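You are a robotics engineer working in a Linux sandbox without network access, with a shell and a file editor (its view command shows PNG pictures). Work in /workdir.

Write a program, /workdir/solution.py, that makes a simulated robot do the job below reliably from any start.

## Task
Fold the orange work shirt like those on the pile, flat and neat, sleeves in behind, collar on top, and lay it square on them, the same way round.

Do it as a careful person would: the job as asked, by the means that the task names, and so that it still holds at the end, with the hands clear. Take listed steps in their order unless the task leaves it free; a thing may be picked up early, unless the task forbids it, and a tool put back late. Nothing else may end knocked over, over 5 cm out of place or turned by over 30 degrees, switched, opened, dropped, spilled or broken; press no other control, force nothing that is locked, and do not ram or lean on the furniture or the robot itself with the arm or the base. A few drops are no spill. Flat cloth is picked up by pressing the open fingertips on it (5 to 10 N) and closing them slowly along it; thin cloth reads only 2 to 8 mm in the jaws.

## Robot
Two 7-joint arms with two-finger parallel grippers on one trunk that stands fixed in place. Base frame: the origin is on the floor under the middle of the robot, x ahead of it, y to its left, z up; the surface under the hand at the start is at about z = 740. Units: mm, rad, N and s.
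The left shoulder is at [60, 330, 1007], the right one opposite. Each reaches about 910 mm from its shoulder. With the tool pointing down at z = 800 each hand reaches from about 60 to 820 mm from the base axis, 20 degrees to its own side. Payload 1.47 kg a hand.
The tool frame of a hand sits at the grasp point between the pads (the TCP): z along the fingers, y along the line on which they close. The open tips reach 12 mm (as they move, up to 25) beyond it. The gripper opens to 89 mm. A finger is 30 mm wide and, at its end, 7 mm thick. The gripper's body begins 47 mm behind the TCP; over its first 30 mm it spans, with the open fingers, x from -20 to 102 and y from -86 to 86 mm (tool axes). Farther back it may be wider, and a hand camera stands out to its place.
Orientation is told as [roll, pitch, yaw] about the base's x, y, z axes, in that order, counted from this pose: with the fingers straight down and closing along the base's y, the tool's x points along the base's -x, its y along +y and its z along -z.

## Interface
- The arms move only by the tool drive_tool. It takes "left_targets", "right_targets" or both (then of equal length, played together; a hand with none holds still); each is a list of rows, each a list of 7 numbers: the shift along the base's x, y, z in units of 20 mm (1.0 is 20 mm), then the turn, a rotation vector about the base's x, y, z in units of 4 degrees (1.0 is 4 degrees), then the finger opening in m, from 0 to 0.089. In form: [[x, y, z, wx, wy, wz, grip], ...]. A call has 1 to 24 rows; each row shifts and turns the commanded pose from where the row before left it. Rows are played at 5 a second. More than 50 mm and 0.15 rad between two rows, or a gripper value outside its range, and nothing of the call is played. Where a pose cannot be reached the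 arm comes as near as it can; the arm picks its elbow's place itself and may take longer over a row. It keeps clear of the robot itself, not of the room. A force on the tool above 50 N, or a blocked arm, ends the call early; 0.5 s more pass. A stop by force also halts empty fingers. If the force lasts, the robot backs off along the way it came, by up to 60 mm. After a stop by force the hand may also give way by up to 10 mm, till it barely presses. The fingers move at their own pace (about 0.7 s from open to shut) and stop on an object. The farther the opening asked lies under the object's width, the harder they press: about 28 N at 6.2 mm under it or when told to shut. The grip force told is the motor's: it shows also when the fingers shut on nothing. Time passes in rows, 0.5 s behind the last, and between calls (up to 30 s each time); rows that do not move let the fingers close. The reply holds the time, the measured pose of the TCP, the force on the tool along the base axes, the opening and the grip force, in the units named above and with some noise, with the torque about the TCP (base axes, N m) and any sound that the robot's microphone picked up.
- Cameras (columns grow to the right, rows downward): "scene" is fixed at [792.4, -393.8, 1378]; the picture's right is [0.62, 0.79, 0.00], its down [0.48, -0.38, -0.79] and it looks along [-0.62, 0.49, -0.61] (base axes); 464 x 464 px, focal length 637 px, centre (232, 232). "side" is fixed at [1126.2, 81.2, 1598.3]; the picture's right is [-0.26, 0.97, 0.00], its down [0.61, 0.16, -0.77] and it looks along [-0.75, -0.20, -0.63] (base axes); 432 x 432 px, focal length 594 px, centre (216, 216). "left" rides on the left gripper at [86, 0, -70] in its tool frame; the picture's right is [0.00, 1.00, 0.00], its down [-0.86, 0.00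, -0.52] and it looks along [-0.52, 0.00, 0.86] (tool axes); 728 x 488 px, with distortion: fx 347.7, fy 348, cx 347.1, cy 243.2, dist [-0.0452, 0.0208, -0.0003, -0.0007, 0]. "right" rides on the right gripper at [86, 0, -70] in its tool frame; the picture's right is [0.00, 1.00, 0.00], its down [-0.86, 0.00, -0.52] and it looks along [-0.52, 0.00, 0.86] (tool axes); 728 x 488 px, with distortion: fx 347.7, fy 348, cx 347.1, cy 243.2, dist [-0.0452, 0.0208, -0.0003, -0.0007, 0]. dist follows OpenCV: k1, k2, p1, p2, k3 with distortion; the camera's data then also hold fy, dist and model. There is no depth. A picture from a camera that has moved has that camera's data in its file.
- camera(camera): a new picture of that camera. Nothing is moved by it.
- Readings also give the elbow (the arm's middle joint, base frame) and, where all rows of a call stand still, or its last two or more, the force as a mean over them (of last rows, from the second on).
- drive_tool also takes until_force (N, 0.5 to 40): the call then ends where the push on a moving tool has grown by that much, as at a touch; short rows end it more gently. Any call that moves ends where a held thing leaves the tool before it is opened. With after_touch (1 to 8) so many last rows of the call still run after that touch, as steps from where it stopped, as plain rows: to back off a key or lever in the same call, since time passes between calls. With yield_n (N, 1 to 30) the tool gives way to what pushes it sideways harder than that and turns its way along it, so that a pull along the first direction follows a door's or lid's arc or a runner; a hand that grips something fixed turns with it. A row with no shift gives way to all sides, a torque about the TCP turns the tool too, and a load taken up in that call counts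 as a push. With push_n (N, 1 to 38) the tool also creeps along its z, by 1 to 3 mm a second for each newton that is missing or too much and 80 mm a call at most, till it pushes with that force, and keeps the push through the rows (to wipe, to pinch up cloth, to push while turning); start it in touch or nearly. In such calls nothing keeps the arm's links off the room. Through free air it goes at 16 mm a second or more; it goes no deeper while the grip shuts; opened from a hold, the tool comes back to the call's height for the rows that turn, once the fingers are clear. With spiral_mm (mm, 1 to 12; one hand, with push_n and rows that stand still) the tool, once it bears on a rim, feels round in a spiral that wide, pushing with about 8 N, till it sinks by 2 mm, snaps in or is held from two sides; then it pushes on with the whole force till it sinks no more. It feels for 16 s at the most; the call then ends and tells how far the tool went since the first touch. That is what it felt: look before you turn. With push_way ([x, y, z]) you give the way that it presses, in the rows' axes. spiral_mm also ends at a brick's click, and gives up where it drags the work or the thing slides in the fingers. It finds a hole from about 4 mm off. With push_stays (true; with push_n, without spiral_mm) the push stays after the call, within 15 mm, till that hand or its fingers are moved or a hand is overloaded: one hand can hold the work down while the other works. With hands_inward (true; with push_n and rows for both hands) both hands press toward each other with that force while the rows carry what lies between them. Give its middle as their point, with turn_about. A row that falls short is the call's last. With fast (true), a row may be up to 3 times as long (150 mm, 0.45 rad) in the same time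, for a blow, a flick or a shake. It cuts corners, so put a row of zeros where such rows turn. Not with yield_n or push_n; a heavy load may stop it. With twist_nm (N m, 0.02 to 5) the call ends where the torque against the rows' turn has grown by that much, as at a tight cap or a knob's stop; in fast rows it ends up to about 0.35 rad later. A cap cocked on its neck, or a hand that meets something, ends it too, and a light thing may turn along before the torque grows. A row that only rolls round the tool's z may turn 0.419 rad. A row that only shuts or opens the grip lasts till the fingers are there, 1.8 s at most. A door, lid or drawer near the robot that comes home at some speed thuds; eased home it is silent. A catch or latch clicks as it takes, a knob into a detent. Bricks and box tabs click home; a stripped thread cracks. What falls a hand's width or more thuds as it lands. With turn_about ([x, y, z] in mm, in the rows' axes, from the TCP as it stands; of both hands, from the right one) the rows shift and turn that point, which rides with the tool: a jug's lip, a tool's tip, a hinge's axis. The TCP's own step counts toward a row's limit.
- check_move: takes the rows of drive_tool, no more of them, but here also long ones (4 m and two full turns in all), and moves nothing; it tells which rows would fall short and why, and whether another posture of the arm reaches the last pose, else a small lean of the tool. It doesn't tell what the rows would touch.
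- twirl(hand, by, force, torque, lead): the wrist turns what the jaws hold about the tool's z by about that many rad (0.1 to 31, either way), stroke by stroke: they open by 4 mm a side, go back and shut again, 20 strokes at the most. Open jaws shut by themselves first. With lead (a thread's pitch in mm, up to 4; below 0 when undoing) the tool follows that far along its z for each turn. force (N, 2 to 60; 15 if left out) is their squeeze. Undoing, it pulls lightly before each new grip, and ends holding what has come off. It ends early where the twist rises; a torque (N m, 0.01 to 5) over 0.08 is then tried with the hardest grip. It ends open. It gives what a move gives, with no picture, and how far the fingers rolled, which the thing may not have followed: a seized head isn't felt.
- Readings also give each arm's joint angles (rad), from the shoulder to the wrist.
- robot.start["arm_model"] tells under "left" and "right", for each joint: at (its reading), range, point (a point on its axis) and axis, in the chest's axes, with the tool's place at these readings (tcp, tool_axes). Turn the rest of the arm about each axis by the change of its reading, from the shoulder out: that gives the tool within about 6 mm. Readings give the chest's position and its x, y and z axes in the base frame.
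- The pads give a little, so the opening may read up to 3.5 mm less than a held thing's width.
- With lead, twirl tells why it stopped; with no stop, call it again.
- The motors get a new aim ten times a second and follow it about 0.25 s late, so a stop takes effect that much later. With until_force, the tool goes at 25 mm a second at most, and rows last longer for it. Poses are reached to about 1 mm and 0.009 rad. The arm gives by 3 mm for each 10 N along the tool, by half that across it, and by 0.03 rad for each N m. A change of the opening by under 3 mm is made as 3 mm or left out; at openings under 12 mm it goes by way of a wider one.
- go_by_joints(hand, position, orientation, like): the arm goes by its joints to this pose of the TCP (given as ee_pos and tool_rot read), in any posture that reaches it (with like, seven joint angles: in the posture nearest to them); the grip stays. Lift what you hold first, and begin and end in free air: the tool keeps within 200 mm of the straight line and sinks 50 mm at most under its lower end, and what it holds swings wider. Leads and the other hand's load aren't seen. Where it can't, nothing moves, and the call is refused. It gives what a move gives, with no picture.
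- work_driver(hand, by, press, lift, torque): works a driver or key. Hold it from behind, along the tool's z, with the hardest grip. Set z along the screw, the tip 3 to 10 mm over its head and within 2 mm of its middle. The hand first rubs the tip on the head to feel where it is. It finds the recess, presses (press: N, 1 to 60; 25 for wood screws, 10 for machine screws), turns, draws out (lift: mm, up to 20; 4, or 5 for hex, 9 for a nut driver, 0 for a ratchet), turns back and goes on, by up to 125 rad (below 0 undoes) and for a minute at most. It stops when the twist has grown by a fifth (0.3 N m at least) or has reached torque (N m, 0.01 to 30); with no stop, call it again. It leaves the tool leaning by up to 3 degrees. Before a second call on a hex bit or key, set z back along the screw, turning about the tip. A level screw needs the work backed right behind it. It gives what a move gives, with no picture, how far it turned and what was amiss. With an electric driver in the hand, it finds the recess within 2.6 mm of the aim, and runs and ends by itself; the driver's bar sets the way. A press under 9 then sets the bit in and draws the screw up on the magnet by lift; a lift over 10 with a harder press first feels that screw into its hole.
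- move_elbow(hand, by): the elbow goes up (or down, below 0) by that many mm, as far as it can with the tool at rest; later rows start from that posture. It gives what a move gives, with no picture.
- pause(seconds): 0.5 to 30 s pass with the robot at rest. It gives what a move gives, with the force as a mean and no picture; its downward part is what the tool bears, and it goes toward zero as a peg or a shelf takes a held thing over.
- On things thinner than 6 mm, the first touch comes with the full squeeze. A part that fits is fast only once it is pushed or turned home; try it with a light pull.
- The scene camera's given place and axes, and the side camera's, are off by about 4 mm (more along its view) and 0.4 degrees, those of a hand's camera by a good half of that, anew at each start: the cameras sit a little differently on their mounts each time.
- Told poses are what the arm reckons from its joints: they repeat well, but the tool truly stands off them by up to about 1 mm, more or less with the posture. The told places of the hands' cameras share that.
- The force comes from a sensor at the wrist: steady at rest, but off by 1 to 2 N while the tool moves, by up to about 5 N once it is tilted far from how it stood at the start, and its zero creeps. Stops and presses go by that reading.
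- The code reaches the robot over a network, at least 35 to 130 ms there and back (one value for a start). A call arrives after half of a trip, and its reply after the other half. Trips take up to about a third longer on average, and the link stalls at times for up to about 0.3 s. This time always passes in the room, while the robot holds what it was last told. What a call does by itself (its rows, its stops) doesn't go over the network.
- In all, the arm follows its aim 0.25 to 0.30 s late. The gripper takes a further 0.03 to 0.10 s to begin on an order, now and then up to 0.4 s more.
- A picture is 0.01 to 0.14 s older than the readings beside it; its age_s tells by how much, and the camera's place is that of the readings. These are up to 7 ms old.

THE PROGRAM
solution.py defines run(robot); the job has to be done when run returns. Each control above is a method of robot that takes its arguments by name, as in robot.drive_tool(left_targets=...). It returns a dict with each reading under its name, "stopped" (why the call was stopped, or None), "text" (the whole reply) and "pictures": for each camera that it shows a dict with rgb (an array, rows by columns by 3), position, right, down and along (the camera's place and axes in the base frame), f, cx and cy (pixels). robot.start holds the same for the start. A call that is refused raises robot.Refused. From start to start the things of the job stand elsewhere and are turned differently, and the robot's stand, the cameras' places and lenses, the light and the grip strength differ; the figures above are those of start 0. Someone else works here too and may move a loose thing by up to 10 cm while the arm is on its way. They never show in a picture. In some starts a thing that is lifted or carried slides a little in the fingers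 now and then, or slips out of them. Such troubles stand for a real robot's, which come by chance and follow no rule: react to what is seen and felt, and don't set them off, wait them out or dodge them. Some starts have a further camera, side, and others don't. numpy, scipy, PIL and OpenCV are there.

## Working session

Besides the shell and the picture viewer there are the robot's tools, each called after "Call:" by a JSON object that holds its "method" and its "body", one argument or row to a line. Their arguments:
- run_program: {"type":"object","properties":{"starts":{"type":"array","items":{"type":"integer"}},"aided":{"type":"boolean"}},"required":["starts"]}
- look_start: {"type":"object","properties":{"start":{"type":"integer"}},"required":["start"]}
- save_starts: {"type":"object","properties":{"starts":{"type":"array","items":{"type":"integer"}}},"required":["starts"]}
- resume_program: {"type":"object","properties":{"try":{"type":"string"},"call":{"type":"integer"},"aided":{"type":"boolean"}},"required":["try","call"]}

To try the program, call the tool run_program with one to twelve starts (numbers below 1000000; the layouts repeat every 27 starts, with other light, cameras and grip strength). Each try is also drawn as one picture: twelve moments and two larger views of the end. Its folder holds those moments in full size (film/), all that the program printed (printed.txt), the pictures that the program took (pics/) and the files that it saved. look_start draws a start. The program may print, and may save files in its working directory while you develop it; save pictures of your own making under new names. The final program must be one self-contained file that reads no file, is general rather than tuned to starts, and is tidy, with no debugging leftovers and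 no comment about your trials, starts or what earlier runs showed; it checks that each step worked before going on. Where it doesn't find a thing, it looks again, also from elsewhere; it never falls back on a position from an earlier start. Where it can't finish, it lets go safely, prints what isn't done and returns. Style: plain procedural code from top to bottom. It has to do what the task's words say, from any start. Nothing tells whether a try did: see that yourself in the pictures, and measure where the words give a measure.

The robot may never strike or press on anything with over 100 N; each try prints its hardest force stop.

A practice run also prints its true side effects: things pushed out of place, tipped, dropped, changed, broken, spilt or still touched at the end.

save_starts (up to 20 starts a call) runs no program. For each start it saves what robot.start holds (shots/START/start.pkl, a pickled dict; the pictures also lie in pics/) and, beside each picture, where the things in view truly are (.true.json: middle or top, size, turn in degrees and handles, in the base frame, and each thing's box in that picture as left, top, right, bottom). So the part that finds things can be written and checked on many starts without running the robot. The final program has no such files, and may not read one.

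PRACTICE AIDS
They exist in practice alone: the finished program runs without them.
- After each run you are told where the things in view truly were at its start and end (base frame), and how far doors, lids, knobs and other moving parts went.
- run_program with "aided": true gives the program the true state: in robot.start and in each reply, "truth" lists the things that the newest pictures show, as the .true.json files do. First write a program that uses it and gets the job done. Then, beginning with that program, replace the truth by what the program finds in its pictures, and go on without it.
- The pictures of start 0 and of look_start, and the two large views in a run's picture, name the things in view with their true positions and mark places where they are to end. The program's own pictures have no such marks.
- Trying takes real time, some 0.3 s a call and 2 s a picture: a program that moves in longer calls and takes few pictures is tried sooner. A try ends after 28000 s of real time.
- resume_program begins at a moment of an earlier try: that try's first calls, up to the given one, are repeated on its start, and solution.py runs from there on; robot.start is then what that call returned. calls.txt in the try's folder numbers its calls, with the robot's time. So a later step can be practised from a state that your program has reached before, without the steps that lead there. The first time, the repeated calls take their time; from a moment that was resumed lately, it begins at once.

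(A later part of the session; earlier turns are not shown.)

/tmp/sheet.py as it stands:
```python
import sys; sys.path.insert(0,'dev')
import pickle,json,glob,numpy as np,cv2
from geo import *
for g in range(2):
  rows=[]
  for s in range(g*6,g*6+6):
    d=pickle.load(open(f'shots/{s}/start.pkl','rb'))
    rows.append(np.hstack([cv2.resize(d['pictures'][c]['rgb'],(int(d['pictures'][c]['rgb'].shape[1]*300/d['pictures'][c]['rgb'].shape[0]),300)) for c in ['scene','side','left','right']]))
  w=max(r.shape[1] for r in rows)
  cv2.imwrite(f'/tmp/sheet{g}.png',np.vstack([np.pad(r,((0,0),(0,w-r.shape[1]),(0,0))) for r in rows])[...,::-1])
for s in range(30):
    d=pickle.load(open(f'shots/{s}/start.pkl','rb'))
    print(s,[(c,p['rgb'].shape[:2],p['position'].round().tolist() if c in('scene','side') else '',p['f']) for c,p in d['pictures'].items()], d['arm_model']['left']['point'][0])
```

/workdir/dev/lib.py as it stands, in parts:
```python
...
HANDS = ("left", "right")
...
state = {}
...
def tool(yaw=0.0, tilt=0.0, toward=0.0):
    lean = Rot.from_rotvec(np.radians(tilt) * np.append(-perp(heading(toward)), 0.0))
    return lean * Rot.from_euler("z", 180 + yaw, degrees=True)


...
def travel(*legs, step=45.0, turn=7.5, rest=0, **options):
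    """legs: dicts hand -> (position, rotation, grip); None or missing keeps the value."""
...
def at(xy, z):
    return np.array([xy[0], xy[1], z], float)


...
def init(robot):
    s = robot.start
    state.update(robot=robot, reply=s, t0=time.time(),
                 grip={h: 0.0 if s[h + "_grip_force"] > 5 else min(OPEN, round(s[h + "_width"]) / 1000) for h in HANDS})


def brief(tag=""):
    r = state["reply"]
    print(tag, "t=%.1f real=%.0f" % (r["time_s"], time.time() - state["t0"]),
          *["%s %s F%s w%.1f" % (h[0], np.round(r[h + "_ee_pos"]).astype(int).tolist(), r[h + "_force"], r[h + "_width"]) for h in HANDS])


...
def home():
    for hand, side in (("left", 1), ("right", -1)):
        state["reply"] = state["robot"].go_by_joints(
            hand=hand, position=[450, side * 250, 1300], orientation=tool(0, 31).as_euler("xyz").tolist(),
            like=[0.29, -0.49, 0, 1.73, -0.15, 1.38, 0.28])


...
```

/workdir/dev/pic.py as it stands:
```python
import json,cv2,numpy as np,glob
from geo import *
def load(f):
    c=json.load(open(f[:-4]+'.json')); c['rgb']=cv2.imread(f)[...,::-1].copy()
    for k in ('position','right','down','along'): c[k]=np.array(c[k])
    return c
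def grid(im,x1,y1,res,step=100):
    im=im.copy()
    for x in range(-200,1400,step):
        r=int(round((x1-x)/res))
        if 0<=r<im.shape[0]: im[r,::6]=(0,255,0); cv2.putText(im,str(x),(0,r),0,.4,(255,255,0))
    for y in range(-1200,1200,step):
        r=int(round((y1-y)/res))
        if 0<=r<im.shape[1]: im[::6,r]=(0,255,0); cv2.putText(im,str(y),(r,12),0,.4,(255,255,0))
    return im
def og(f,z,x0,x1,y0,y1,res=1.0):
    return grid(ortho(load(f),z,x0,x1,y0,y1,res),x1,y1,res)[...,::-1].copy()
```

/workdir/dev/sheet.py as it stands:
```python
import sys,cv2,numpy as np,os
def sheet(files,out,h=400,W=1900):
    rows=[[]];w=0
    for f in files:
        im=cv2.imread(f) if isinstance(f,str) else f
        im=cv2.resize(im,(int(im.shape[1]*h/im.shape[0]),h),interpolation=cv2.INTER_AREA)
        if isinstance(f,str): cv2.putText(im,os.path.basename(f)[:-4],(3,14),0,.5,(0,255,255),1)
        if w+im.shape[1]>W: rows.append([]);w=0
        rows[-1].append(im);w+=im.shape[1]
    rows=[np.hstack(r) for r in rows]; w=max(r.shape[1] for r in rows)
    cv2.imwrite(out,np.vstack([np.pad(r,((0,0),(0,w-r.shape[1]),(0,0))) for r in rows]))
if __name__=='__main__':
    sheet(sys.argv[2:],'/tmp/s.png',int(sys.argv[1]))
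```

```bash
cd /workdir; ls; ls dev runs; cat dev/lib.py
```

```text
dev
pics
runs
shots
solution.py
start0
dev:
e1.py
e2.py
e3.py
e4.py
geo.py
kin.py
lib.py
lib0.py
pic.py
sheet.py
show.py

runs:
003_start1
004_start17
005_start1
005_start17
005_start23
005_start8
006_start17
006_start7
007_start1
import time
import cv2
import numpy as np
from scipy import ndimage
from scipy.spatial.transform import Rotation as Rot

HANDS = ("left", "right")
TABLE = 740.0
OPEN = 0.089
RES = 2.0
X_MAX, Y_MAX = 1100.0, 900.0
SHAPE = (550, 1000)

state = {}


def unit(v):
    v = np.asarray(v, float)
    return v / np.linalg.norm(v)


def heading(deg):
    return np.array([np.cos(np.radians(deg)), np.sin(np.radians(deg))])


def angle_of(v):
    return np.degrees(np.arctan2(v[1], v[0]))


def perp(v):
    return np.array([-v[1], v[0]])


def tool(yaw=0.0, tilt=0.0, toward=0.0):
    lean = Rot.from_rotvec(np.radians(tilt) * np.append(-perp(heading(toward)), 0.0))
    return lean * Rot.from_euler("z", 180 + yaw, degrees=True)


def pose(hand):
    r = state["reply"]
    return np.array(r[hand + "_ee_pos"], float), Rot.from_euler("xyz", r[hand + "_tool_rot"])


def play(paths, **options):
    count = len(next(iter(paths.values())))
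    for first in range(0, count, 24):
        targets = {}
        for hand, path in paths.items():
            p, r = pose(hand)
            rows = []
            for q, s, grip in path[first:first + 24]:
                turn = np.degrees((s * r.inv()).as_rotvec())
                rows.append([float(v) for v in (*(q - p) / 20, *turn / 4, grip)])
                p, r = q, s
                state["grip"][hand] = grip
            targets[hand + "_targets"] = rows
        state["reply"] = state["robot"].drive_tool(**targets, **options)
        if state["reply"]["stopped"]:
            print("STOP", state["reply"]["stopped"][:150])
            return False
    return True


def travel(*legs, step=45.0, turn=7.5, rest=0, **options):
    """legs: dicts hand -> (position, rotation, grip); None or missing keeps the value."""
    hands = [h for h in HANDS if any(h in leg for leg in legs)]
    now = {h: (*pose(h), state["grip"][h]) for h in hands}
    paths = {h: [] for h in hands}
    for leg in legs:
        goal = {}
        for h in hands:
            given = (*leg.get(h, ()), None, None, None)
            goal[h] = [now[h][k] if given[k] is None else given[k] for k in range(3)]
            goal[h][0] = np.asarray(goal[h][0], float)
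        count = max(max(np.linalg.norm(goal[h][0] - now[h][0]) / leg.get("step", step),
                        np.degrees((goal[h][1] * now[h][1].inv()).magnitude()) / turn) for h in hands)
        count = max(int(np.ceil(count)), leg.get("rows", 1))
        for h in hands:
            (p, r, _), (q, s, grip) = now[h], goal[h]
            w = (s * r.inv()).as_rotvec()
            paths[h] += [(p + (q - p) * k / count, Rot.from_rotvec(w * k / count) * r, grip)
                         for k in range(1, count + 1)]
        now = goal
    for h in hands:
        paths[h] += [paths[h][-1]] * rest
    return play(paths, **options)


def at(xy, z):
    return np.array([xy[0], xy[1], z], float)


def project(cam, points):
    d = points - np.asarray(cam["position"])
    depth = d @ np.asarray(cam["along"])
    a = d @ np.asarray(cam["right"]) / np.maximum(depth, 1.0)
    b = d @ np.asarray(cam["down"]) / np.maximum(depth, 1.0)
    r2 = a * a + b * b
    k1, k2, p1, p2, k3 = cam.get("dist", np.zeros(5))
    g = 1 + r2 * (k1 + r2 * (k2 + r2 * k3))
    u = cam["f"] * (a * g + 2 * p1 * a * b + p2 * (r2 + 2 * a * a)) + cam["cx"]
    v = cam.get("fy", cam["f"]) * (b * g + p1 * (r2 + 2 * b * b) + 2 * p2 * a * b) + cam["cy"]
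    bad = (depth < 1) | (r2 > 2.2)
    return np.where(bad, -9, u).astype(np.float32), np.where(bad, -9, v).astype(np.float32)


def to_xy(rows, cols):
    return np.stack([X_MAX - RES * np.asarray(rows), Y_MAX - RES * np.asarray(cols)], -1)


def to_cell(xy):
    xy = np.asarray(xy)
    return (np.clip(np.round((X_MAX - xy[..., 0]) / RES).astype(int), 0, SHAPE[0] - 1),
            np.clip(np.round((Y_MAX - xy[..., 1]) / RES).astype(int), 0, SHAPE[1] - 1))


GRID = to_xy(*np.indices(SHAPE)).astype(np.float32)


def clear_of_fingers(cam):
    mask = np.ones(cam["rgb"].shape[:2], np.uint8)
    for polygon in ([(178, 296), (216, 296), (236, 366), (200, 488), (10, 488), (60, 428), (104, 412)],
                    [(524, 296), (488, 296), (468, 366), (506, 488), (700, 488), (646, 428), (600, 412)]):
        cv2.fillPoly(mask, [np.array(polygon)], 0)
    return mask


def orange(rgb):
    r, g, b = np.moveaxis(rgb.astype(np.float32), -1, 0)
    return (r - b > 0.48 * r) & (r - g > 0.22 * r) & (r > 45)


def top_view(cams, z):
    rgb = np.zeros((*SHAPE, 3), np.uint8)
    best = np.full(SHAPE, np.inf, np.float32)
    points = np.dstack([GRID, np.full(SHAPE, z, np.float32)])
    for cam in cams:
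        u, v = project(cam, points)
        seen = cv2.remap(clear_of_fingers(cam), u, v, cv2.INTER_NEAREST) > 0
        slant = np.linalg.norm(GRID - cam["position"][:2], axis=-1) / (cam["position"][2] - z)
        take = seen & (slant < best)
        rgb[take] = cv2.remap(cam["rgb"], u, v, cv2.INTER_LINEAR, borderMode=cv2.BORDER_REPLICATE)[take]
        best[take] = slant[take]
    return rgb, np.isfinite(best)


def blobs(rgb):
    mask = ndimage.binary_opening(ndimage.binary_fill_holes(orange(rgb)), iterations=1)
    labels, count = ndimage.label(mask)
    found = [labels == k for k in range(1, count + 1)]
    return [m for m in found if m.sum() * RES ** 2 > 20000]


def outline(mask):
    contour = max(cv2.findContours(mask.astype(np.uint8), cv2.RETR_EXTERNAL, cv2.CHAIN_APPROX_NONE)[0], key=len)
    return to_xy(contour[:, 0, 1], contour[:, 0, 0])


def picture(name):
    r = state["robot"].camera(camera=name)
    state["truth"] = r.get("truth")
    return r["pictures"][name]


def find_shoulders(mask):
    edge = outline(mask)
    hull = cv2.convexHull(edge.astype(np.float32))[:, 0].astype(float)
    middle = edge.mean(0)
    best = None
    for a, b in zip(hull, np.roll(hull, -1, 0)):
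        length = np.linalg.norm(b - a)
        out = perp(unit(b - a))
        out *= np.sign(out @ (a - middle))
        if out[0] > 0.5 and (best is None or length > best[0]):
            best = (length, out)
    out = best[1]
    points = {}
    for hand, side in (("left", 1), ("right", -1)):
        way = unit(out + side * 0.75 * perp(out))
        reach = edge @ way
        points[hand] = edge[reach > reach.max() - 3].mean(0) - 24 * way
    return points, out


def pinch(spots, opening=0.045, force=7.0, surface=TABLE):
    """spots: hand -> (xy, rotation)"""
    travel({h: (at(xy, surface + 90), r, opening) for h, (xy, r) in spots.items()},
           {h: (at(xy, surface + 32),) for h, (xy, r) in spots.items()} | {"step": 30})
    closing = [opening] + list(np.arange(opening - 0.011, 0.006, -0.011)) + [0.0, 0.0]
    play({h: [(*pose(h), g) for g in closing] for h in spots}, push_n=force)
    brief("pinch")


# ---- development aids
def init(robot):
    s = robot.start
    state.update(robot=robot, reply=s, t0=time.time(),
                 grip={h: 0.0 if s[h + "_grip_force"] > 5 else min(OPEN, round(s[h + "_width"]) / 1000) for h in HANDS})


def brief(tag=""):
    r = state["reply"]
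    print(tag, "t=%.1f real=%.0f" % (r["time_s"], time.time() - state["t0"]),
          *["%s %s F%s w%.1f" % (h[0], np.round(r[h + "_ee_pos"]).astype(int).tolist(), r[h + "_force"], r[h + "_width"]) for h in HANDS])


def tell(tag=""):
    for t in state.get("truth") or []:
        if t["name"] == "orange work shirt":
            print("  truth", tag, "own", np.array(t["own_corners"]).astype(int).tolist(), "neck", t.get("neck"), "top", t["top_z"], "open", t.get("lies_open"))


def peek(tag="", cams=("scene",)):
    for c in cams:
        try:
            picture(c)
        except state["robot"].Refused:
            pass
    brief(tag)
    tell()


def home():
    for hand, side in (("left", 1), ("right", -1)):
        state["reply"] = state["robot"].go_by_joints(
            hand=hand, position=[450, side * 250, 1300], orientation=tool(0, 31).as_euler("xyz").tolist(),
            like=[0.29, -0.49, 0, 1.73, -0.15, 1.38, 0.28])


def survey(name, yl=250, yr=-100, x=420, z=1300):
    travel({"left": ([x, yl, z], tool(0, 31), OPEN), "right": ([x, yr, z], tool(0, 31), OPEN)})
    cams = [picture(h) for h in HANDS]
    rgb, seen = top_view(cams, TABLE + 5)
    cv2.imwrite("top_%s.png" % name, rgb[..., ::-1])
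    brief(name)
    tell()
    return rgb
```

```bash
cd /workdir; cat dev/e3.py; cat dev/e4.py; cat dev/show.py; cat dev/kin.py
```

```text
def run(robot):
    init(robot)
    variant = "A" if robot.start["left_ee_pos"][0] > 437 else "S"
    home()
    rgb = survey("0", 250, -250, 450)
    shirt = max(blobs(rgb), key=lambda m: GRID[m][:, 1].mean())
    pts, out = find_shoulders(shirt)
    print(variant, pts, out)
    yaw = angle_of(out)
    pinch({h: (pts[h], tool(yaw)) for h in HANDS})
    def both(c, z, ang, span, tilt):
        return {h: (at(np.array(c) + s * span / 2 * perp(heading(ang)), z), tool(ang, tilt, ang)) for h, s in (("left", 1), ("right", -1))}
    c = (pts["left"] + pts["right"]) / 2
    span = np.linalg.norm(pts["left"] - pts["right"])
    if variant == "S":
        travel(both(c + [-60, 0], 1000, yaw / 2, span + 20, 10), both([400, 150], 1400, 0, span + 40, 35))
        peek("hang", ("scene", "side"))
        travel(both([330, 130], 1350, 0, span + 40, 35), both([500, 130], 1150, 0, span + 40, 20), both([520, 160], 960, 10, span + 40, 10),
               both([640, 260], 780, 25, span + 40, 15))
    else:
        travel(both(c + [0, 0], 1000, yaw / 2, span + 20, 20), both([700, 30], 1400, 0, span + 40, 60))
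        peek("hang", ("scene", "side"))
        travel(both([830, 30], 1350, 0, span + 40, 72), both([560, 30], 1050, 0, span + 40, 45), both([280, 30], 790, 0, span + 40, 10))
    peek("laid", ("scene", "side"))
    travel({h: (None, None, 0.05) for h in HANDS} | {"rows": 3}, {h: (pose(h)[0] + [0, 0, 120],) for h in HANDS})
    survey("1")
def run(robot):
    init(robot)
    home()
    def go(L,R,tag):
        travel({"left":L,"right":R})
        e=[np.round(pose(h)[0]-np.array(t[0])).astype(int).tolist()+[round(np.degrees((pose(h)[1]*t[1].inv()).magnitude()))] for h,t in (("left",L),("right",R))]
        r=state["reply"]
        print(tag,'t=%.1f'%r['time_s'],'err',e,np.round(r['left_joint angles'],1).tolist(),np.round(r['right_joint angles'],1).tolist(), r['text'].split('\n')[-1][:200] if 'chest axes' not in r['text'].split('\n')[-1] else '')
    # collar end of the strip at the left
    go(([570,300,1100],tool(90,0)),([330,200,1050],tool(90,25,90)),'pre')
    go(([570,440,900],tool(90,10,90)),([330,440,880],tool(90,35,80)),'above')
    go(([570,440,775],tool(90,10,90)),([330,440,775],tool(90,35,80)),'grip')
    picture('scene'); picture('side')
    go(([570,330,1000],tool(90,0,90)),([330,330,1000],tool(90,30,80)),'lift')
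    go(([570,100,1090],tool(90,0,90)),([330,100,1090],tool(90,10,80)),'top')
    go(([570,-120,980],tool(90,10,-60)),([330,-120,980],tool(90,0,80)),'down')
    go(([570,-230,880],tool(90,20,-60)),([330,-230,880],tool(90,0,80)),'end')
    go(([570,-230,880],tool(0,15,-45)),([330,-230,880],tool(0,0,80)),'end0')
    # over the pile
    go(([400,-150,1180],tool(0,30,-55)),([400,-390,1180],tool(0,0,0)),'carry')
    go(([300,-420,1170],tool(0,50,-70)),([300,-660,1170],tool(0,0,0)),'near')
    go(([540,-390,900],tool(0,55,-55)),([540,-630,900],tool(0,0,0)),'far')
    go(([540,-390,835],tool(0,55,-55)),([540,-630,835],tool(0,0,0)),'far low')
    picture('scene'); picture('side')
    go(([540,-410,835],tool(-55,60,-55)),([540,-630,835],tool(0,0,0)),'far low2')
    go(([400,100,1200],tool(0,20,0)),([400,-400,1200],tool(0,20,0)),'back')
    go(([780,330,1400],tool(0,65,0)),([780,-270,1360],tool(0,65,0)),'S2 far')
    go(([850,330,1370],tool(0,72,0)),([850,-270,1330],tool(0,72,0)),'S2 far2')
    go(([500,330,1050],tool(0,30,0)),([500,-270,1020],tool(0,30,0)),'S2 mid')
    go(([215,380,880],tool(0,0,0)),([240,-220,880],tool(0,0,0)),'S2 near')
    picture('scene'); picture('side')
import sys,glob,cv2,numpy as np
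sys.path.insert(0,'/workdir/dev')
from sheet import sheet
from pic import grid
def top(f,x0=150,x1=950,y0=-450,y1=650,s=2):
    im=cv2.imread(f)[int((1100-x1)/2):int((1100-x0)/2),int((900-y1)/2):int((900-y0)/2)]
    im=cv2.resize(im,None,fx=s,fy=s,interpolation=cv2.INTER_CUBIC)
    im=grid(im[...,::-1],x1,y1,2/s)[...,::-1].copy()
    cv2.putText(im,f.split('runs/')[-1],(40,35),0,.6,(255,0,0),2)
    return im
if __name__=='__main__':
    h=int(sys.argv[1]); ims=[]; box=dict()
    for f in sys.argv[2:]:
        if f.startswith('box='): box=dict(zip(('x0','x1','y0','y1'),map(int,f[4:].split(',')))); continue
        ims.append(top(f,**box) if '/top_' in f else f)
    sheet(ims,'/tmp/s.png',h)
import numpy as np,pickle
from scipy.spatial.transform import Rotation as Rot
from scipy.optimize import least_squares
M=pickle.load(open('/workdir/shots/0/start.pkl','rb'))['arm_model']
def fk(h,q):
    m=M[h]; R=np.eye(3); t=np.zeros(3); pts=[]
    for i in range(7):
        a=np.array(m['axis'][i]); a=a/np.linalg.norm(a); p=np.array(m['point'][i])
        pts.append(R@p+t)
        Ri=Rot.from_rotvec(a*(q[i]-m['at'][i])).as_matrix()
        t=R@(p-Ri@p)+t; R=R@Ri
    o=np.array([0,0,1007.])
    return R@np.array(m['tcp'])+t+o, R@np.array(m['tool_axes']).T, np.array(pts)+o
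B=np.diag([-1.,1,-1])
def ik(h,p,Q,q0):
    lo,hi=np.array(M[h]['range']).T
    def f(q):
        t,R,_=fk(h,q)
        return np.r_[t-p,200*Rot.from_matrix(R@(Q.as_matrix()@B).T).as_rotvec(),0.5*q[2]]
    r=least_squares(f,np.clip(q0,lo+.01,hi-.01),bounds=(lo,hi))
    return r.x,np.linalg.norm(r.fun[:6])
if __name__=='__main__':
    np.set_printoptions(precision=2,suppress=True)
    for h in ('left','right'):
        print(h,fk(h,np.zeros(7)))
    for h,p in (('left',[450,250,1300]),('right',[450,-250,1300]),('left',[450,250,900]),('right',[450,-250,900])):
        for tilt in (0,-20,-31):
            Q=Rot.from_euler('xyz',[0,tilt,0],degrees=True)*Rot.from_euler('z',180,degrees=True)
            print(h,p,tilt,*ik(h,np.array(p),Q,[0,0,0,1.5,0,1.2,0]))
```

View /workdir/start0/pics/000_scene.png

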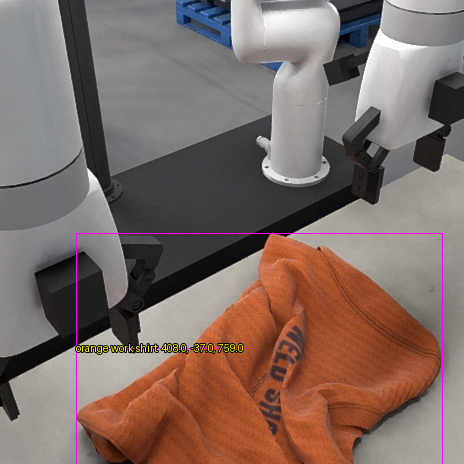

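```bash
cd /workdir; ls runs/006_start7 runs/006_start7/pics; cat runs/006_start7/calls.txt | cut -c1-200; python3 dev/show.py 700 box=150,1000,-850,700 runs/006_start7/top_0.png runs/006_start7/top_1.png; cat shots/0/pics/*true.json 2>/dev/null | head -80; ls shots/0 shots/0/pics
```

```text
runs/006_start7:
calls.txt
film
film.png
pics
printed.txt
solution.py
top_0.png
top_1.png

runs/006_start7/pics:
000_left.json
000_left.png
000_right.json
000_right.png
000_scene.json
000_scene.png
000_side.json
000_side.png
005_left.json
005_left.png
006_right.json
006_right.png
012_scene.json
012_scene.png
013_side.json
013_side.png
015_scene.json
015_scene.png
016_side.json
016_side.png
020_left.json
020_left.png
021_right.json
021_right.png
1 4.1 s go_by_joints
2 8.0 s go_by_joints
3 8.8 s drive_tool
4 8.9 s camera
5 9.1 s camera
6 13.1 s drive_tool
7 20.7 s drive_tool
8 24.9 s drive_tool
9 25.0 s camera
10 25.1 s camera
11 29.8 s drive_tool
12 29.9 s camera
13 30.0 s camera
14 33.1 s drive_tool
15 37.3 s drive_tool
16 37.4 s camera
17 37.6 s camera
{"time_s": 0.0, "things": [{"name": "orange work shirt", "centre": [408.0, -37.0, 759.0], "corners": [[658.0, -172.0, 743.0], [509.0, 172.0, 743.0], [235.0, 124.0, 786.0], [330.0, -261.0, 770.0]], "top_z": 806.0, "own_corners": [[287.0, 182.0, 742.0], [366.0, -258.0, 745.0], [527.0, -197.0, 741.0], [391.0, 163.0, 741.0]], "lies_open": 0.37, "neck": [518.0, -38.0, 742.0], "box": [-44, -18, 468, 301]}, {"name": "folded orange work shirt", "centre": [506.0, -603.0, 789.0], "size": [286.0, 372.0, 20.0], "yaw": -84.0, "tilt": 0, "foot_top_z": [779.0, 799.0]}, {"name": "folded orange work shirt", "centre": [515.0, -589.0, 769.0], "size": [286.0, 372.0, 20.0], "yaw": -83.0, "tilt": 0, "foot_top_z": [756.0, 781.0]}, {"name": "folded orange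 work shirt", "centre": [511.0, -597.0, 749.0], "size": [286.0, 372.0, 20.0], "yaw": -85.0, "tilt": 0, "foot_top_z": [736.0, 762.0]}]}{"time_s": 0.0, "things": [{"name": "orange work shirt", "centre": [408.0, -37.0, 759.0], "corners": [[658.0, -172.0, 743.0], [509.0, 172.0, 743.0], [235.0, 124.0, 786.0], [330.0, -261.0, 770.0]], "top_z": 806.0, "own_corners": [[287.0, 182.0, 742.0], [366.0, -258.0, 745.0], [527.0, -197.0, 741.0], [391.0, 163.0, 741.0]], "lies_open": 0.37, "neck": [518.0, -38.0, 742.0], "box": [359, -17, 736, 292]}, {"name": "folded orange work shirt", "centre": [506.0, -603.0, 789.0], "size": [286.0, 372.0, 20.0], "yaw": -84.0, "tilt": 0, "foot_top_z": [779.0, 799.0], "box": [-44, -18, 210, 327]}, {"name": "folded orange work shirt", "centre": [515.0, -589.0, 769.0], "size": [286.0, 372.0, 20.0], "yaw": -83.0, "tilt": 0, "foot_top_z": [756.0, 781.0], "box": [88, -15, 221, 303]}, {"name": "folded orange work shirt", "centre": [511.0, -597.0, 749.0], "size": [286.0, 372.0, 20.0], "yaw": -85.0, "tilt": 0, "foot_top_z": [736.0, 762.0], "box": [107, -15, 210, 237]}]}{"time_s": 0.0, "things": [{"name": "orange work shirt", "centre": [408.0, -37.0, 759.0], "corners": [[658.0, -172.0, 743.0], [509.0, 172.0, 743.0], [235.0, 124.0, 786.0], [330.0, -261.0, 770.0]], "top_z": 806.0, "own_corners": [[287.0, 182.0, 742.0], [366.0, -258.0, 745.0], [527.0, -197.0, 741.0], [391.0, 163.0, 741.0]], "lies_open": 0.37, "neck": [518.0, -38.0, 742.0], "box": [76, 233, 442, 464]}, {"name": "folded orange work shirt", "centre": [506.0, -603.0, 789.0], "size": [286.0, 372.0, 20.0], "yaw": -84.0, "tilt": 0, "foot_top_z": [779.0, 799.0]}, {"name": "folded orange work shirt", "centre": [515.0, -589.0, 769.0], "size": [286.0, 372.0, 20.0], "yaw": -83.0, "tilt": 0, "foot_top_z": [756.0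, 781.0]}, {"name": "folded orange work shirt", "centre": [511.0, -597.0, 749.0], "size": [286.0, 372.0, 20.0], "yaw": -85.0, "tilt": 0, "foot_top_z": [736.0, 762.0]}]}{"time_s": 0.0, "things": [{"name": "orange work shirt", "centre": [408.0, -37.0, 759.0], "corners": [[658.0, -172.0, 743.0], [509.0, 172.0, 743.0], [235.0, 124.0, 786.0], [330.0, -261.0, 770.0]], "top_z": 806.0, "own_corners": [[287.0, 182.0, 742.0], [366.0, -258.0, 745.0], [527.0, -197.0, 741.0], [391.0, 163.0, 741.0]], "lies_open": 0.37, "neck": [518.0, -38.0, 742.0], "box": [111, 256, 379, 432]}, {"name": "folded orange work shirt", "centre": [506.0, -603.0, 789.0], "size": [286.0, 372.0, 20.0], "yaw": -84.0, "tilt": 0, "foot_top_z": [779.0, 799.0], "box": [0, 226, 50, 333]}, {"name": "folded orange work shirt", "centre": [515.0, -589.0, 769.0], "size": [286.0, 372.0, 20.0], "yaw": -83.0, "tilt": 0, "foot_top_z": [756.0, 781.0], "box": [0, 239, 54, 354]}, {"name": "folded orange work shirt", "centre": [511.0, -597.0, 749.0], "size": [286.0, 372.0, 20.0], "yaw": -85.0, "tilt": 0, "foot_top_z": [736.0, 762.0], "box": [6, 246, 56, 342]}]}shots/0:
pics
start.pkl

shots/0/pics:
000_left.json
000_left.png
000_left.true.json
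000_right.json
000_right.png
000_right.true.json
000_scene.json
000_scene.png
000_scene.true.json
000_side.json
000_side.png
000_side.true.json
```

View /tmp/s.png

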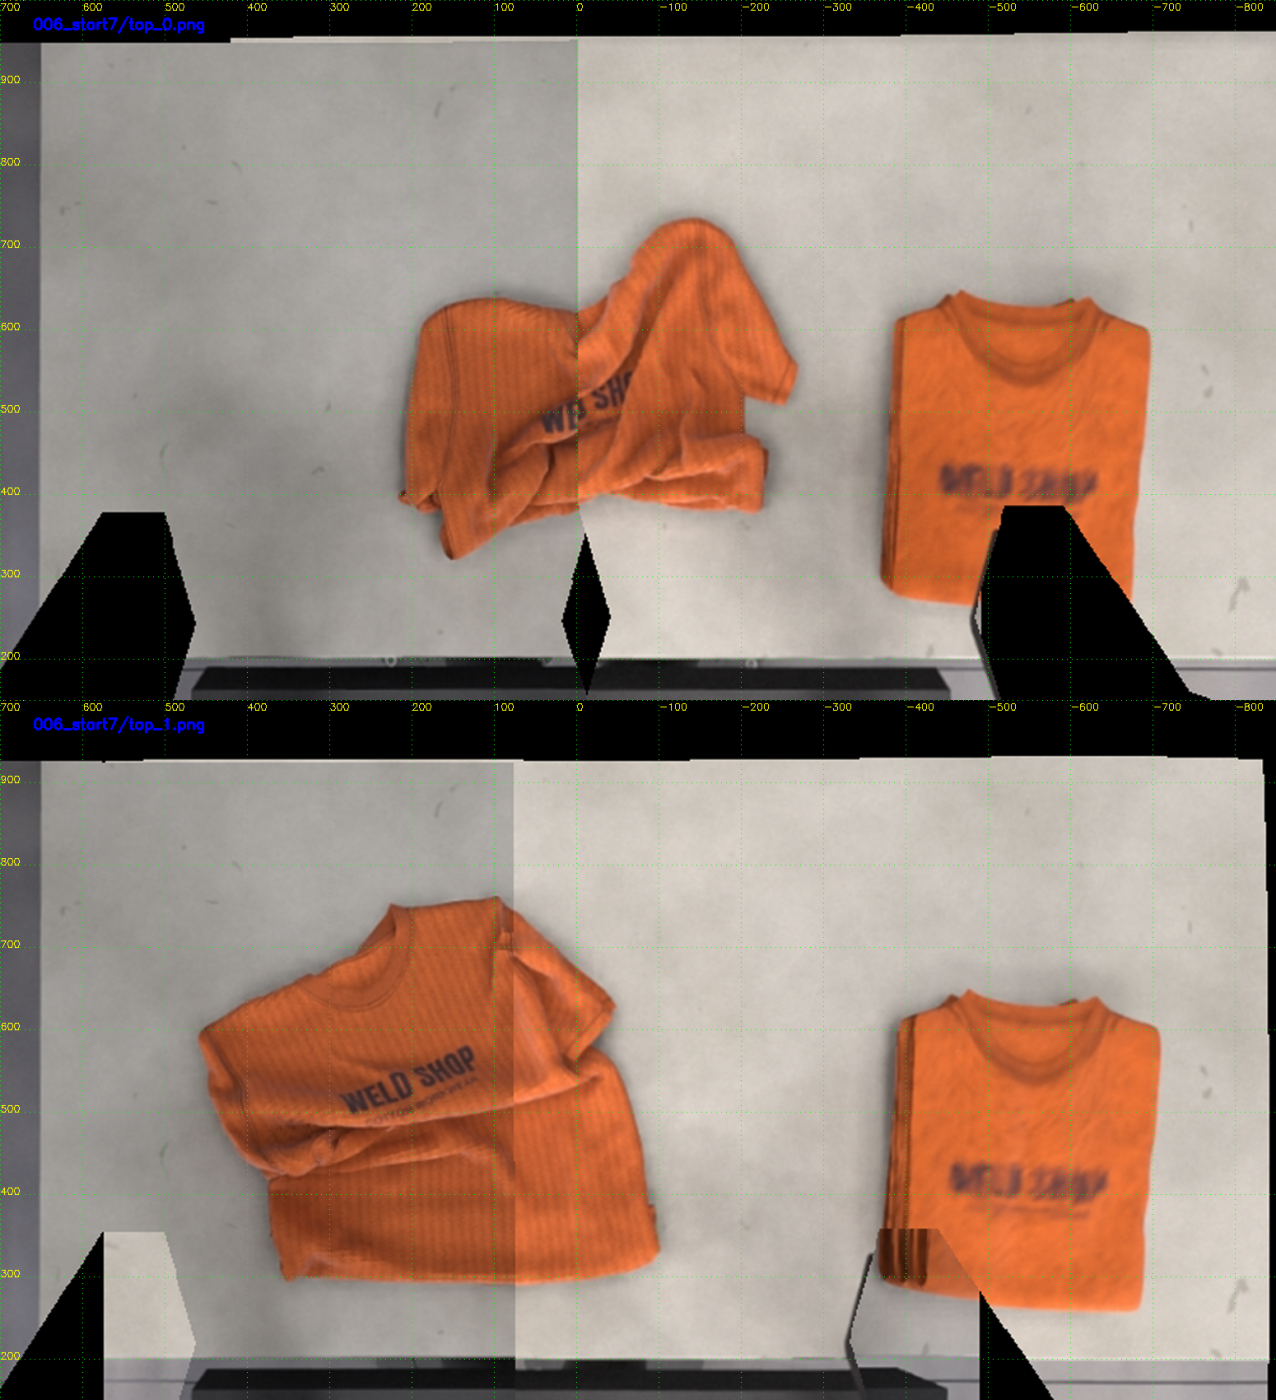

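```bash
cd /workdir; cat > dev/e5.py <<'EOF'
def run(robot):
    init(robot)
    home()
    S={"left":(450,430),"right":(255,-270)}
    def down(z,op=0.045):
        travel({h:(at(S[h],800),tool(0),op) for h in HANDS},{h:(at(S[h],z),) for h in HANDS}|{"step":30})
    def rows(gs,dz=0,**o):
        t=state["reply"]["time_s"]
        state["reply"]=robot.drive_tool(**{h+"_targets":[[0,0,dz/20*(-1)**k,0,0,0,g] for k,g in enumerate(gs)] for h in HANDS},**o)
        for h in HANDS: state["grip"][h]=gs[-1]
        r=state["reply"]
        print(gs,dz,o,'dt %.1f'%(r['time_s']-t),[(r[h+'_ee_pos'][2],r[h+'_force'][2],r[h+'_width']) for h in HANDS],r['stopped'])
    travel({h:(at(S[h],900),tool(0),0.045) for h in HANDS})
    down(772); rows([.045,.034,.023,.012,0,0],push_n=7)
    down(766); brief('766'); rows([.034,.023,.012,0],push_n=7)
    down(766); rows([.034,.023,.012,0],0.3,push_n=7)
    down(772); rows([.045],push_n=7); rows([.034,.023,.012,0],0.3)
    down(763); brief('763'); rows([.034,.023,.012,0])
    down(763); rows([.037,.029,.021,.013,0,0],0.3)
    for op in (0.0,0.03,0.045,0.06,0.075):
        down(774,op)
        travel({"left":(at(S["left"],750),),"step":5},until_force=5)
        brief('touch %s'%op)
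    for tilt in (15,30,45):
        travel({"left":([600,430,820],tool(0,tilt,0),0.045)},{"left":([600,430,782],)})
        travel({"left":([600,430,750],),"step":5},until_force=5)
        brief('tilt %s'%tilt)
    print(state['reply']['text'])
    print(np.round(robot.start['arm_model']['left']['range'],2).tolist())
EOF
cat dev/lib.py dev/e5.py > solution.py
```

```text
(no output)
```

Call:
{"method": "run_program", "body": {
  "starts": [7],
  "aided": true
}}

```text
start 7: the program ran to its end; ended at 61 s after 32 calls; force stops 4, the hardest at 50 N; side effects: none; picture: runs/008_start7/film.png
truly, at the start (base frame, mm): orange work shirt middle [491.0, -19.0, 759.0], its own corners (two of the hem, then the upper outer ends) [[394.0, 212.0, 742.0], [425.0, -234.0, 745.0], [592.0, -190.0, 741.0], [495.0, 181.0, 741.0]], the middle of its top edge [600.0, -32.0, 742.0], 37% lying open; folded orange work shirt middle [459.0, -523.0, 789.0], turned -94.0 degrees; folded orange work shirt middle [472.0, -521.0, 769.0], turned -93.0 degrees; folded orange work shirt middle [465.0, -530.0, 749.0], turned -95.0 degrees
truly, at the end (base frame, mm): orange work shirt middle [491.0, -19.0, 759.0], its own corners (two of the hem, then the upper outer ends) [[394.0, 212.0, 742.0], [425.0, -234.0, 745.0], [592.0, -190.0, 741.0], [495.0, 181.0, 741.0]], the middle of its top edge [600.0, -32.0, 742.0], 37% lying open; folded orange work shirt middle [465.0, -530.0, 749.0], turned -95.0 degrees
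 along as th
touch 0.045 t=45.1 real=59 l [451, 430, 764] F[0.2, 0.7, 1.8] w44.9 r [255, -270, 774] F[-0.1, 0.2, 0.1] w44.9
STOP stopped in row 5 (left hand): the force on the tool changed by as much as was asked; the commanded pose now lies on the row's line, as far along as th
touch 0.06 t=47.7 real=62 l [449, 430, 761] F[-0.3, 0.3, 2.4] w60.0 r [255, -270, 774] F[0.3, 0.1, 0.4] w60.0
STOP stopped in row 5 (left hand): the force on the tool changed by as much as was asked; the commanded pose now lies on the row's line, as far along as th
touch 0.075 t=50.4 real=64 l [450, 430, 757] F[0.0, 0.1, 2.4] w75.1 r [255, -270, 774] F[0.1, 0.3, 0.1] w74.9
STOP stopped in row 6 (left hand): the force on the tool changed by as much as was asked; the commanded pose now lies on the row's line, as far along as th
tilt 15 t=54.0 real=68 l [600, 430, 766] F[-0.1, 0.0, 1.4] w45.1 r [255, -270, 774] F[0.2, 0.1, -0.1] w74.9
STOP stopped in row 6 (left hand): the force on the tool changed by as much as was asked; the commanded pose now lies on the row's line, as far along as th
tilt 30 t=57.3 real=72 l [601, 430, 768] F[0.0, 0.4, 1.3] w45.1 r [255, -270, 774] F[0.3, 0.3, -0.1] w74.9
STOP stopped in row 5 (left hand): the force on the tool changed by as much as was asked; the commanded pose now lies on the row's line, as far along as th
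tilt 45 t=60.4 real=75 l [600, 430, 767] F[0.0, -0.2, 2.0] w45.1 r [255, -270, 774] F[0.4, 0.1, 0.0] w74.9
time_s: 60.4
left_ee_pos: [599.7, 430.0, 767.2]
left_tool_rot: [0.003, 0.78, -3.138]
left_force: [0.0, -0.2, 2.0]
left_wrist_torque: [0.01, 0.17, 0.01]
left_width: 45.1
left_grip_force: 0.1
left_joint angles: [-1.031, 0.843, 0.918, 2.409, 0.408, -0.667, -0.984]
left_elbow: [218.9, 514.1, 1178.0]
right_ee_pos: [254.8, -269.9, 774.4]
right_tool_rot: [0.004, 0.0, 3.142]
right_force: [0.4, 0.1, 0.0]
right_wrist_torque: [-0.03, 0.05, 0.0]
right_width: 74.9
right_grip_force: 0.0
right_joint angles: [0.581, -0.553, -0.483, 3.159, -0.501, 0.539, 0.6]
right_elbow: [-22.0, -412.8, 1281.0]
left joints allow a turn about the tool's z of: [5.061, -5.411]
chest position: [0.1, -0.1, 1007.1]
chest axes: [[1.0, 0.0, 0.0], [0.0, 1.0, 0.0], [0.0, 0.0, 1.0]]
stops so far: 4, the hardest at 50 N
stopped in row 5 (left hand): the force on the tool changed by as much as was asked; the commanded pose now lies on the row's line, as far along as the tool got
[[-3.05, 3.05], [-2.02, 2.06], [-3.05, 3.05], [-0.05, 3.16], [-3.05, 3.05], [-1.66, 3.11], [-3.05, 3.05]]
```

```bash
cd /workdir; cut -c1-220 runs/008_start7/printed.txt | head -20
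```

```text
[0.045, 0.034, 0.023, 0.012, 0, 0] 0 {'push_n': 7} dt 2.7 [(764.3, 7.9, 0.0), (764.9, 10.7, 0.0)] None
766 t=16.2 real=20 l [450, 430, 764] F[0.6, 0.4, 1.1] w44.9 r [255, -270, 764] F[-1.0, 0.7, 3.3] w45.1
[0.034, 0.023, 0.012, 0] 0 {'push_n': 7} dt 2.6 [(764.4, 1.1, 0.7), (764.8, 3.0, 0.0)] stopped in row 4 (right hand): the force on the tool passed its limit at 50 N (the readings are from after the stop); the commanded p
[0.034, 0.023, 0.012, 0] 0.3 {'push_n': 7} dt 1.7 [(765.2, 1.5, 12.0), (765.8, 1.1, 11.5)] stopped in row 3 (right hand): the force on the tool passed its limit at 50 N (the readings are from after the stop); the command
[0.045] 0 {'push_n': 7} dt 0.9 [(769.1, 0.4, 45.1), (769.4, 0.4, 45.1)] None
[0.034, 0.023, 0.012, 0] 0.3 {} dt 2.2 [(769.1, 0.8, 0.0), (769.3, 0.2, 0.0)] None
763 t=27.2 real=35 l [450, 430, 764] F[0.5, -0.4, 1.5] w44.9 r [256, -270, 764] F[1.1, 0.8, 2.0] w45.1
[0.034, 0.023, 0.012, 0] 0 {} dt 6.6 [(765.1, 2.3, 12.5), (765.7, -0.1, 12.7)] stopped in row 3 (right hand): the force on the tool passed its limit at 50 N (the readings are from after the stop); the commanded pose is n
[0.037, 0.029, 0.021, 0.013, 0, 0] 0.3 {} dt 2.0 [(765.3, 1.6, 19.2), (766.0, 1.4, 18.5)] stopped in row 3 (right hand): the force on the tool passed its limit at 50 N (the readings are from after the stop); the commande
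STOP stopped in row 4 (left hand): the force on the tool changed by as much as was asked; the commanded pose now lies on the row's line, as far along as th
touch 0.0 t=39.9 real=52 l [452, 430, 764] F[0.0, 0.3, 2.0] w0.0 r [255, -270, 774] F[0.2, 0.3, 0.1] w0.0
STOP stopped in row 4 (left hand): the force on the tool changed by as much as was asked; the commanded pose now lies on the row's line, as far along as th
touch 0.03 t=42.4 real=56 l [449, 430, 765] F[-0.3, 0.1, 1.4] w30.0 r [254, -270, 774] F[0.4, 0.2, 0.1] w30.0
STOP stopped in row 5 (left hand): the force on the tool changed by as much as was asked; the commanded pose now lies on the row's line, as far along as th
touch 0.045 t=45.1 real=59 l [451, 430, 764] F[0.2, 0.7, 1.8] w44.9 r [255, -270, 774] F[-0.1, 0.2, 0.1] w44.9
STOP stopped in row 5 (left hand): the force on the tool changed by as much as was asked; the commanded pose now lies on the row's line, as far along as th
touch 0.06 t=47.7 real=62 l [449, 430, 761] F[-0.3, 0.3, 2.4] w60.0 r [255, -270, 774] F[0.3, 0.1, 0.4] w60.0
STOP stopped in row 5 (left hand): the force on the tool changed by as much as was asked; the commanded pose now lies on the row's line, as far along as th
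touch 0.075 t=50.4 real=64 l [450, 430, 757] F[0.0, 0.1, 2.4] w75.1 r [255, -270, 774] F[0.1, 0.3, 0.1] w74.9
STOP stopped in row 6 (left hand): the force on the tool changed by as much as was asked; the commanded pose now lies on the row's line, as far along as th
```

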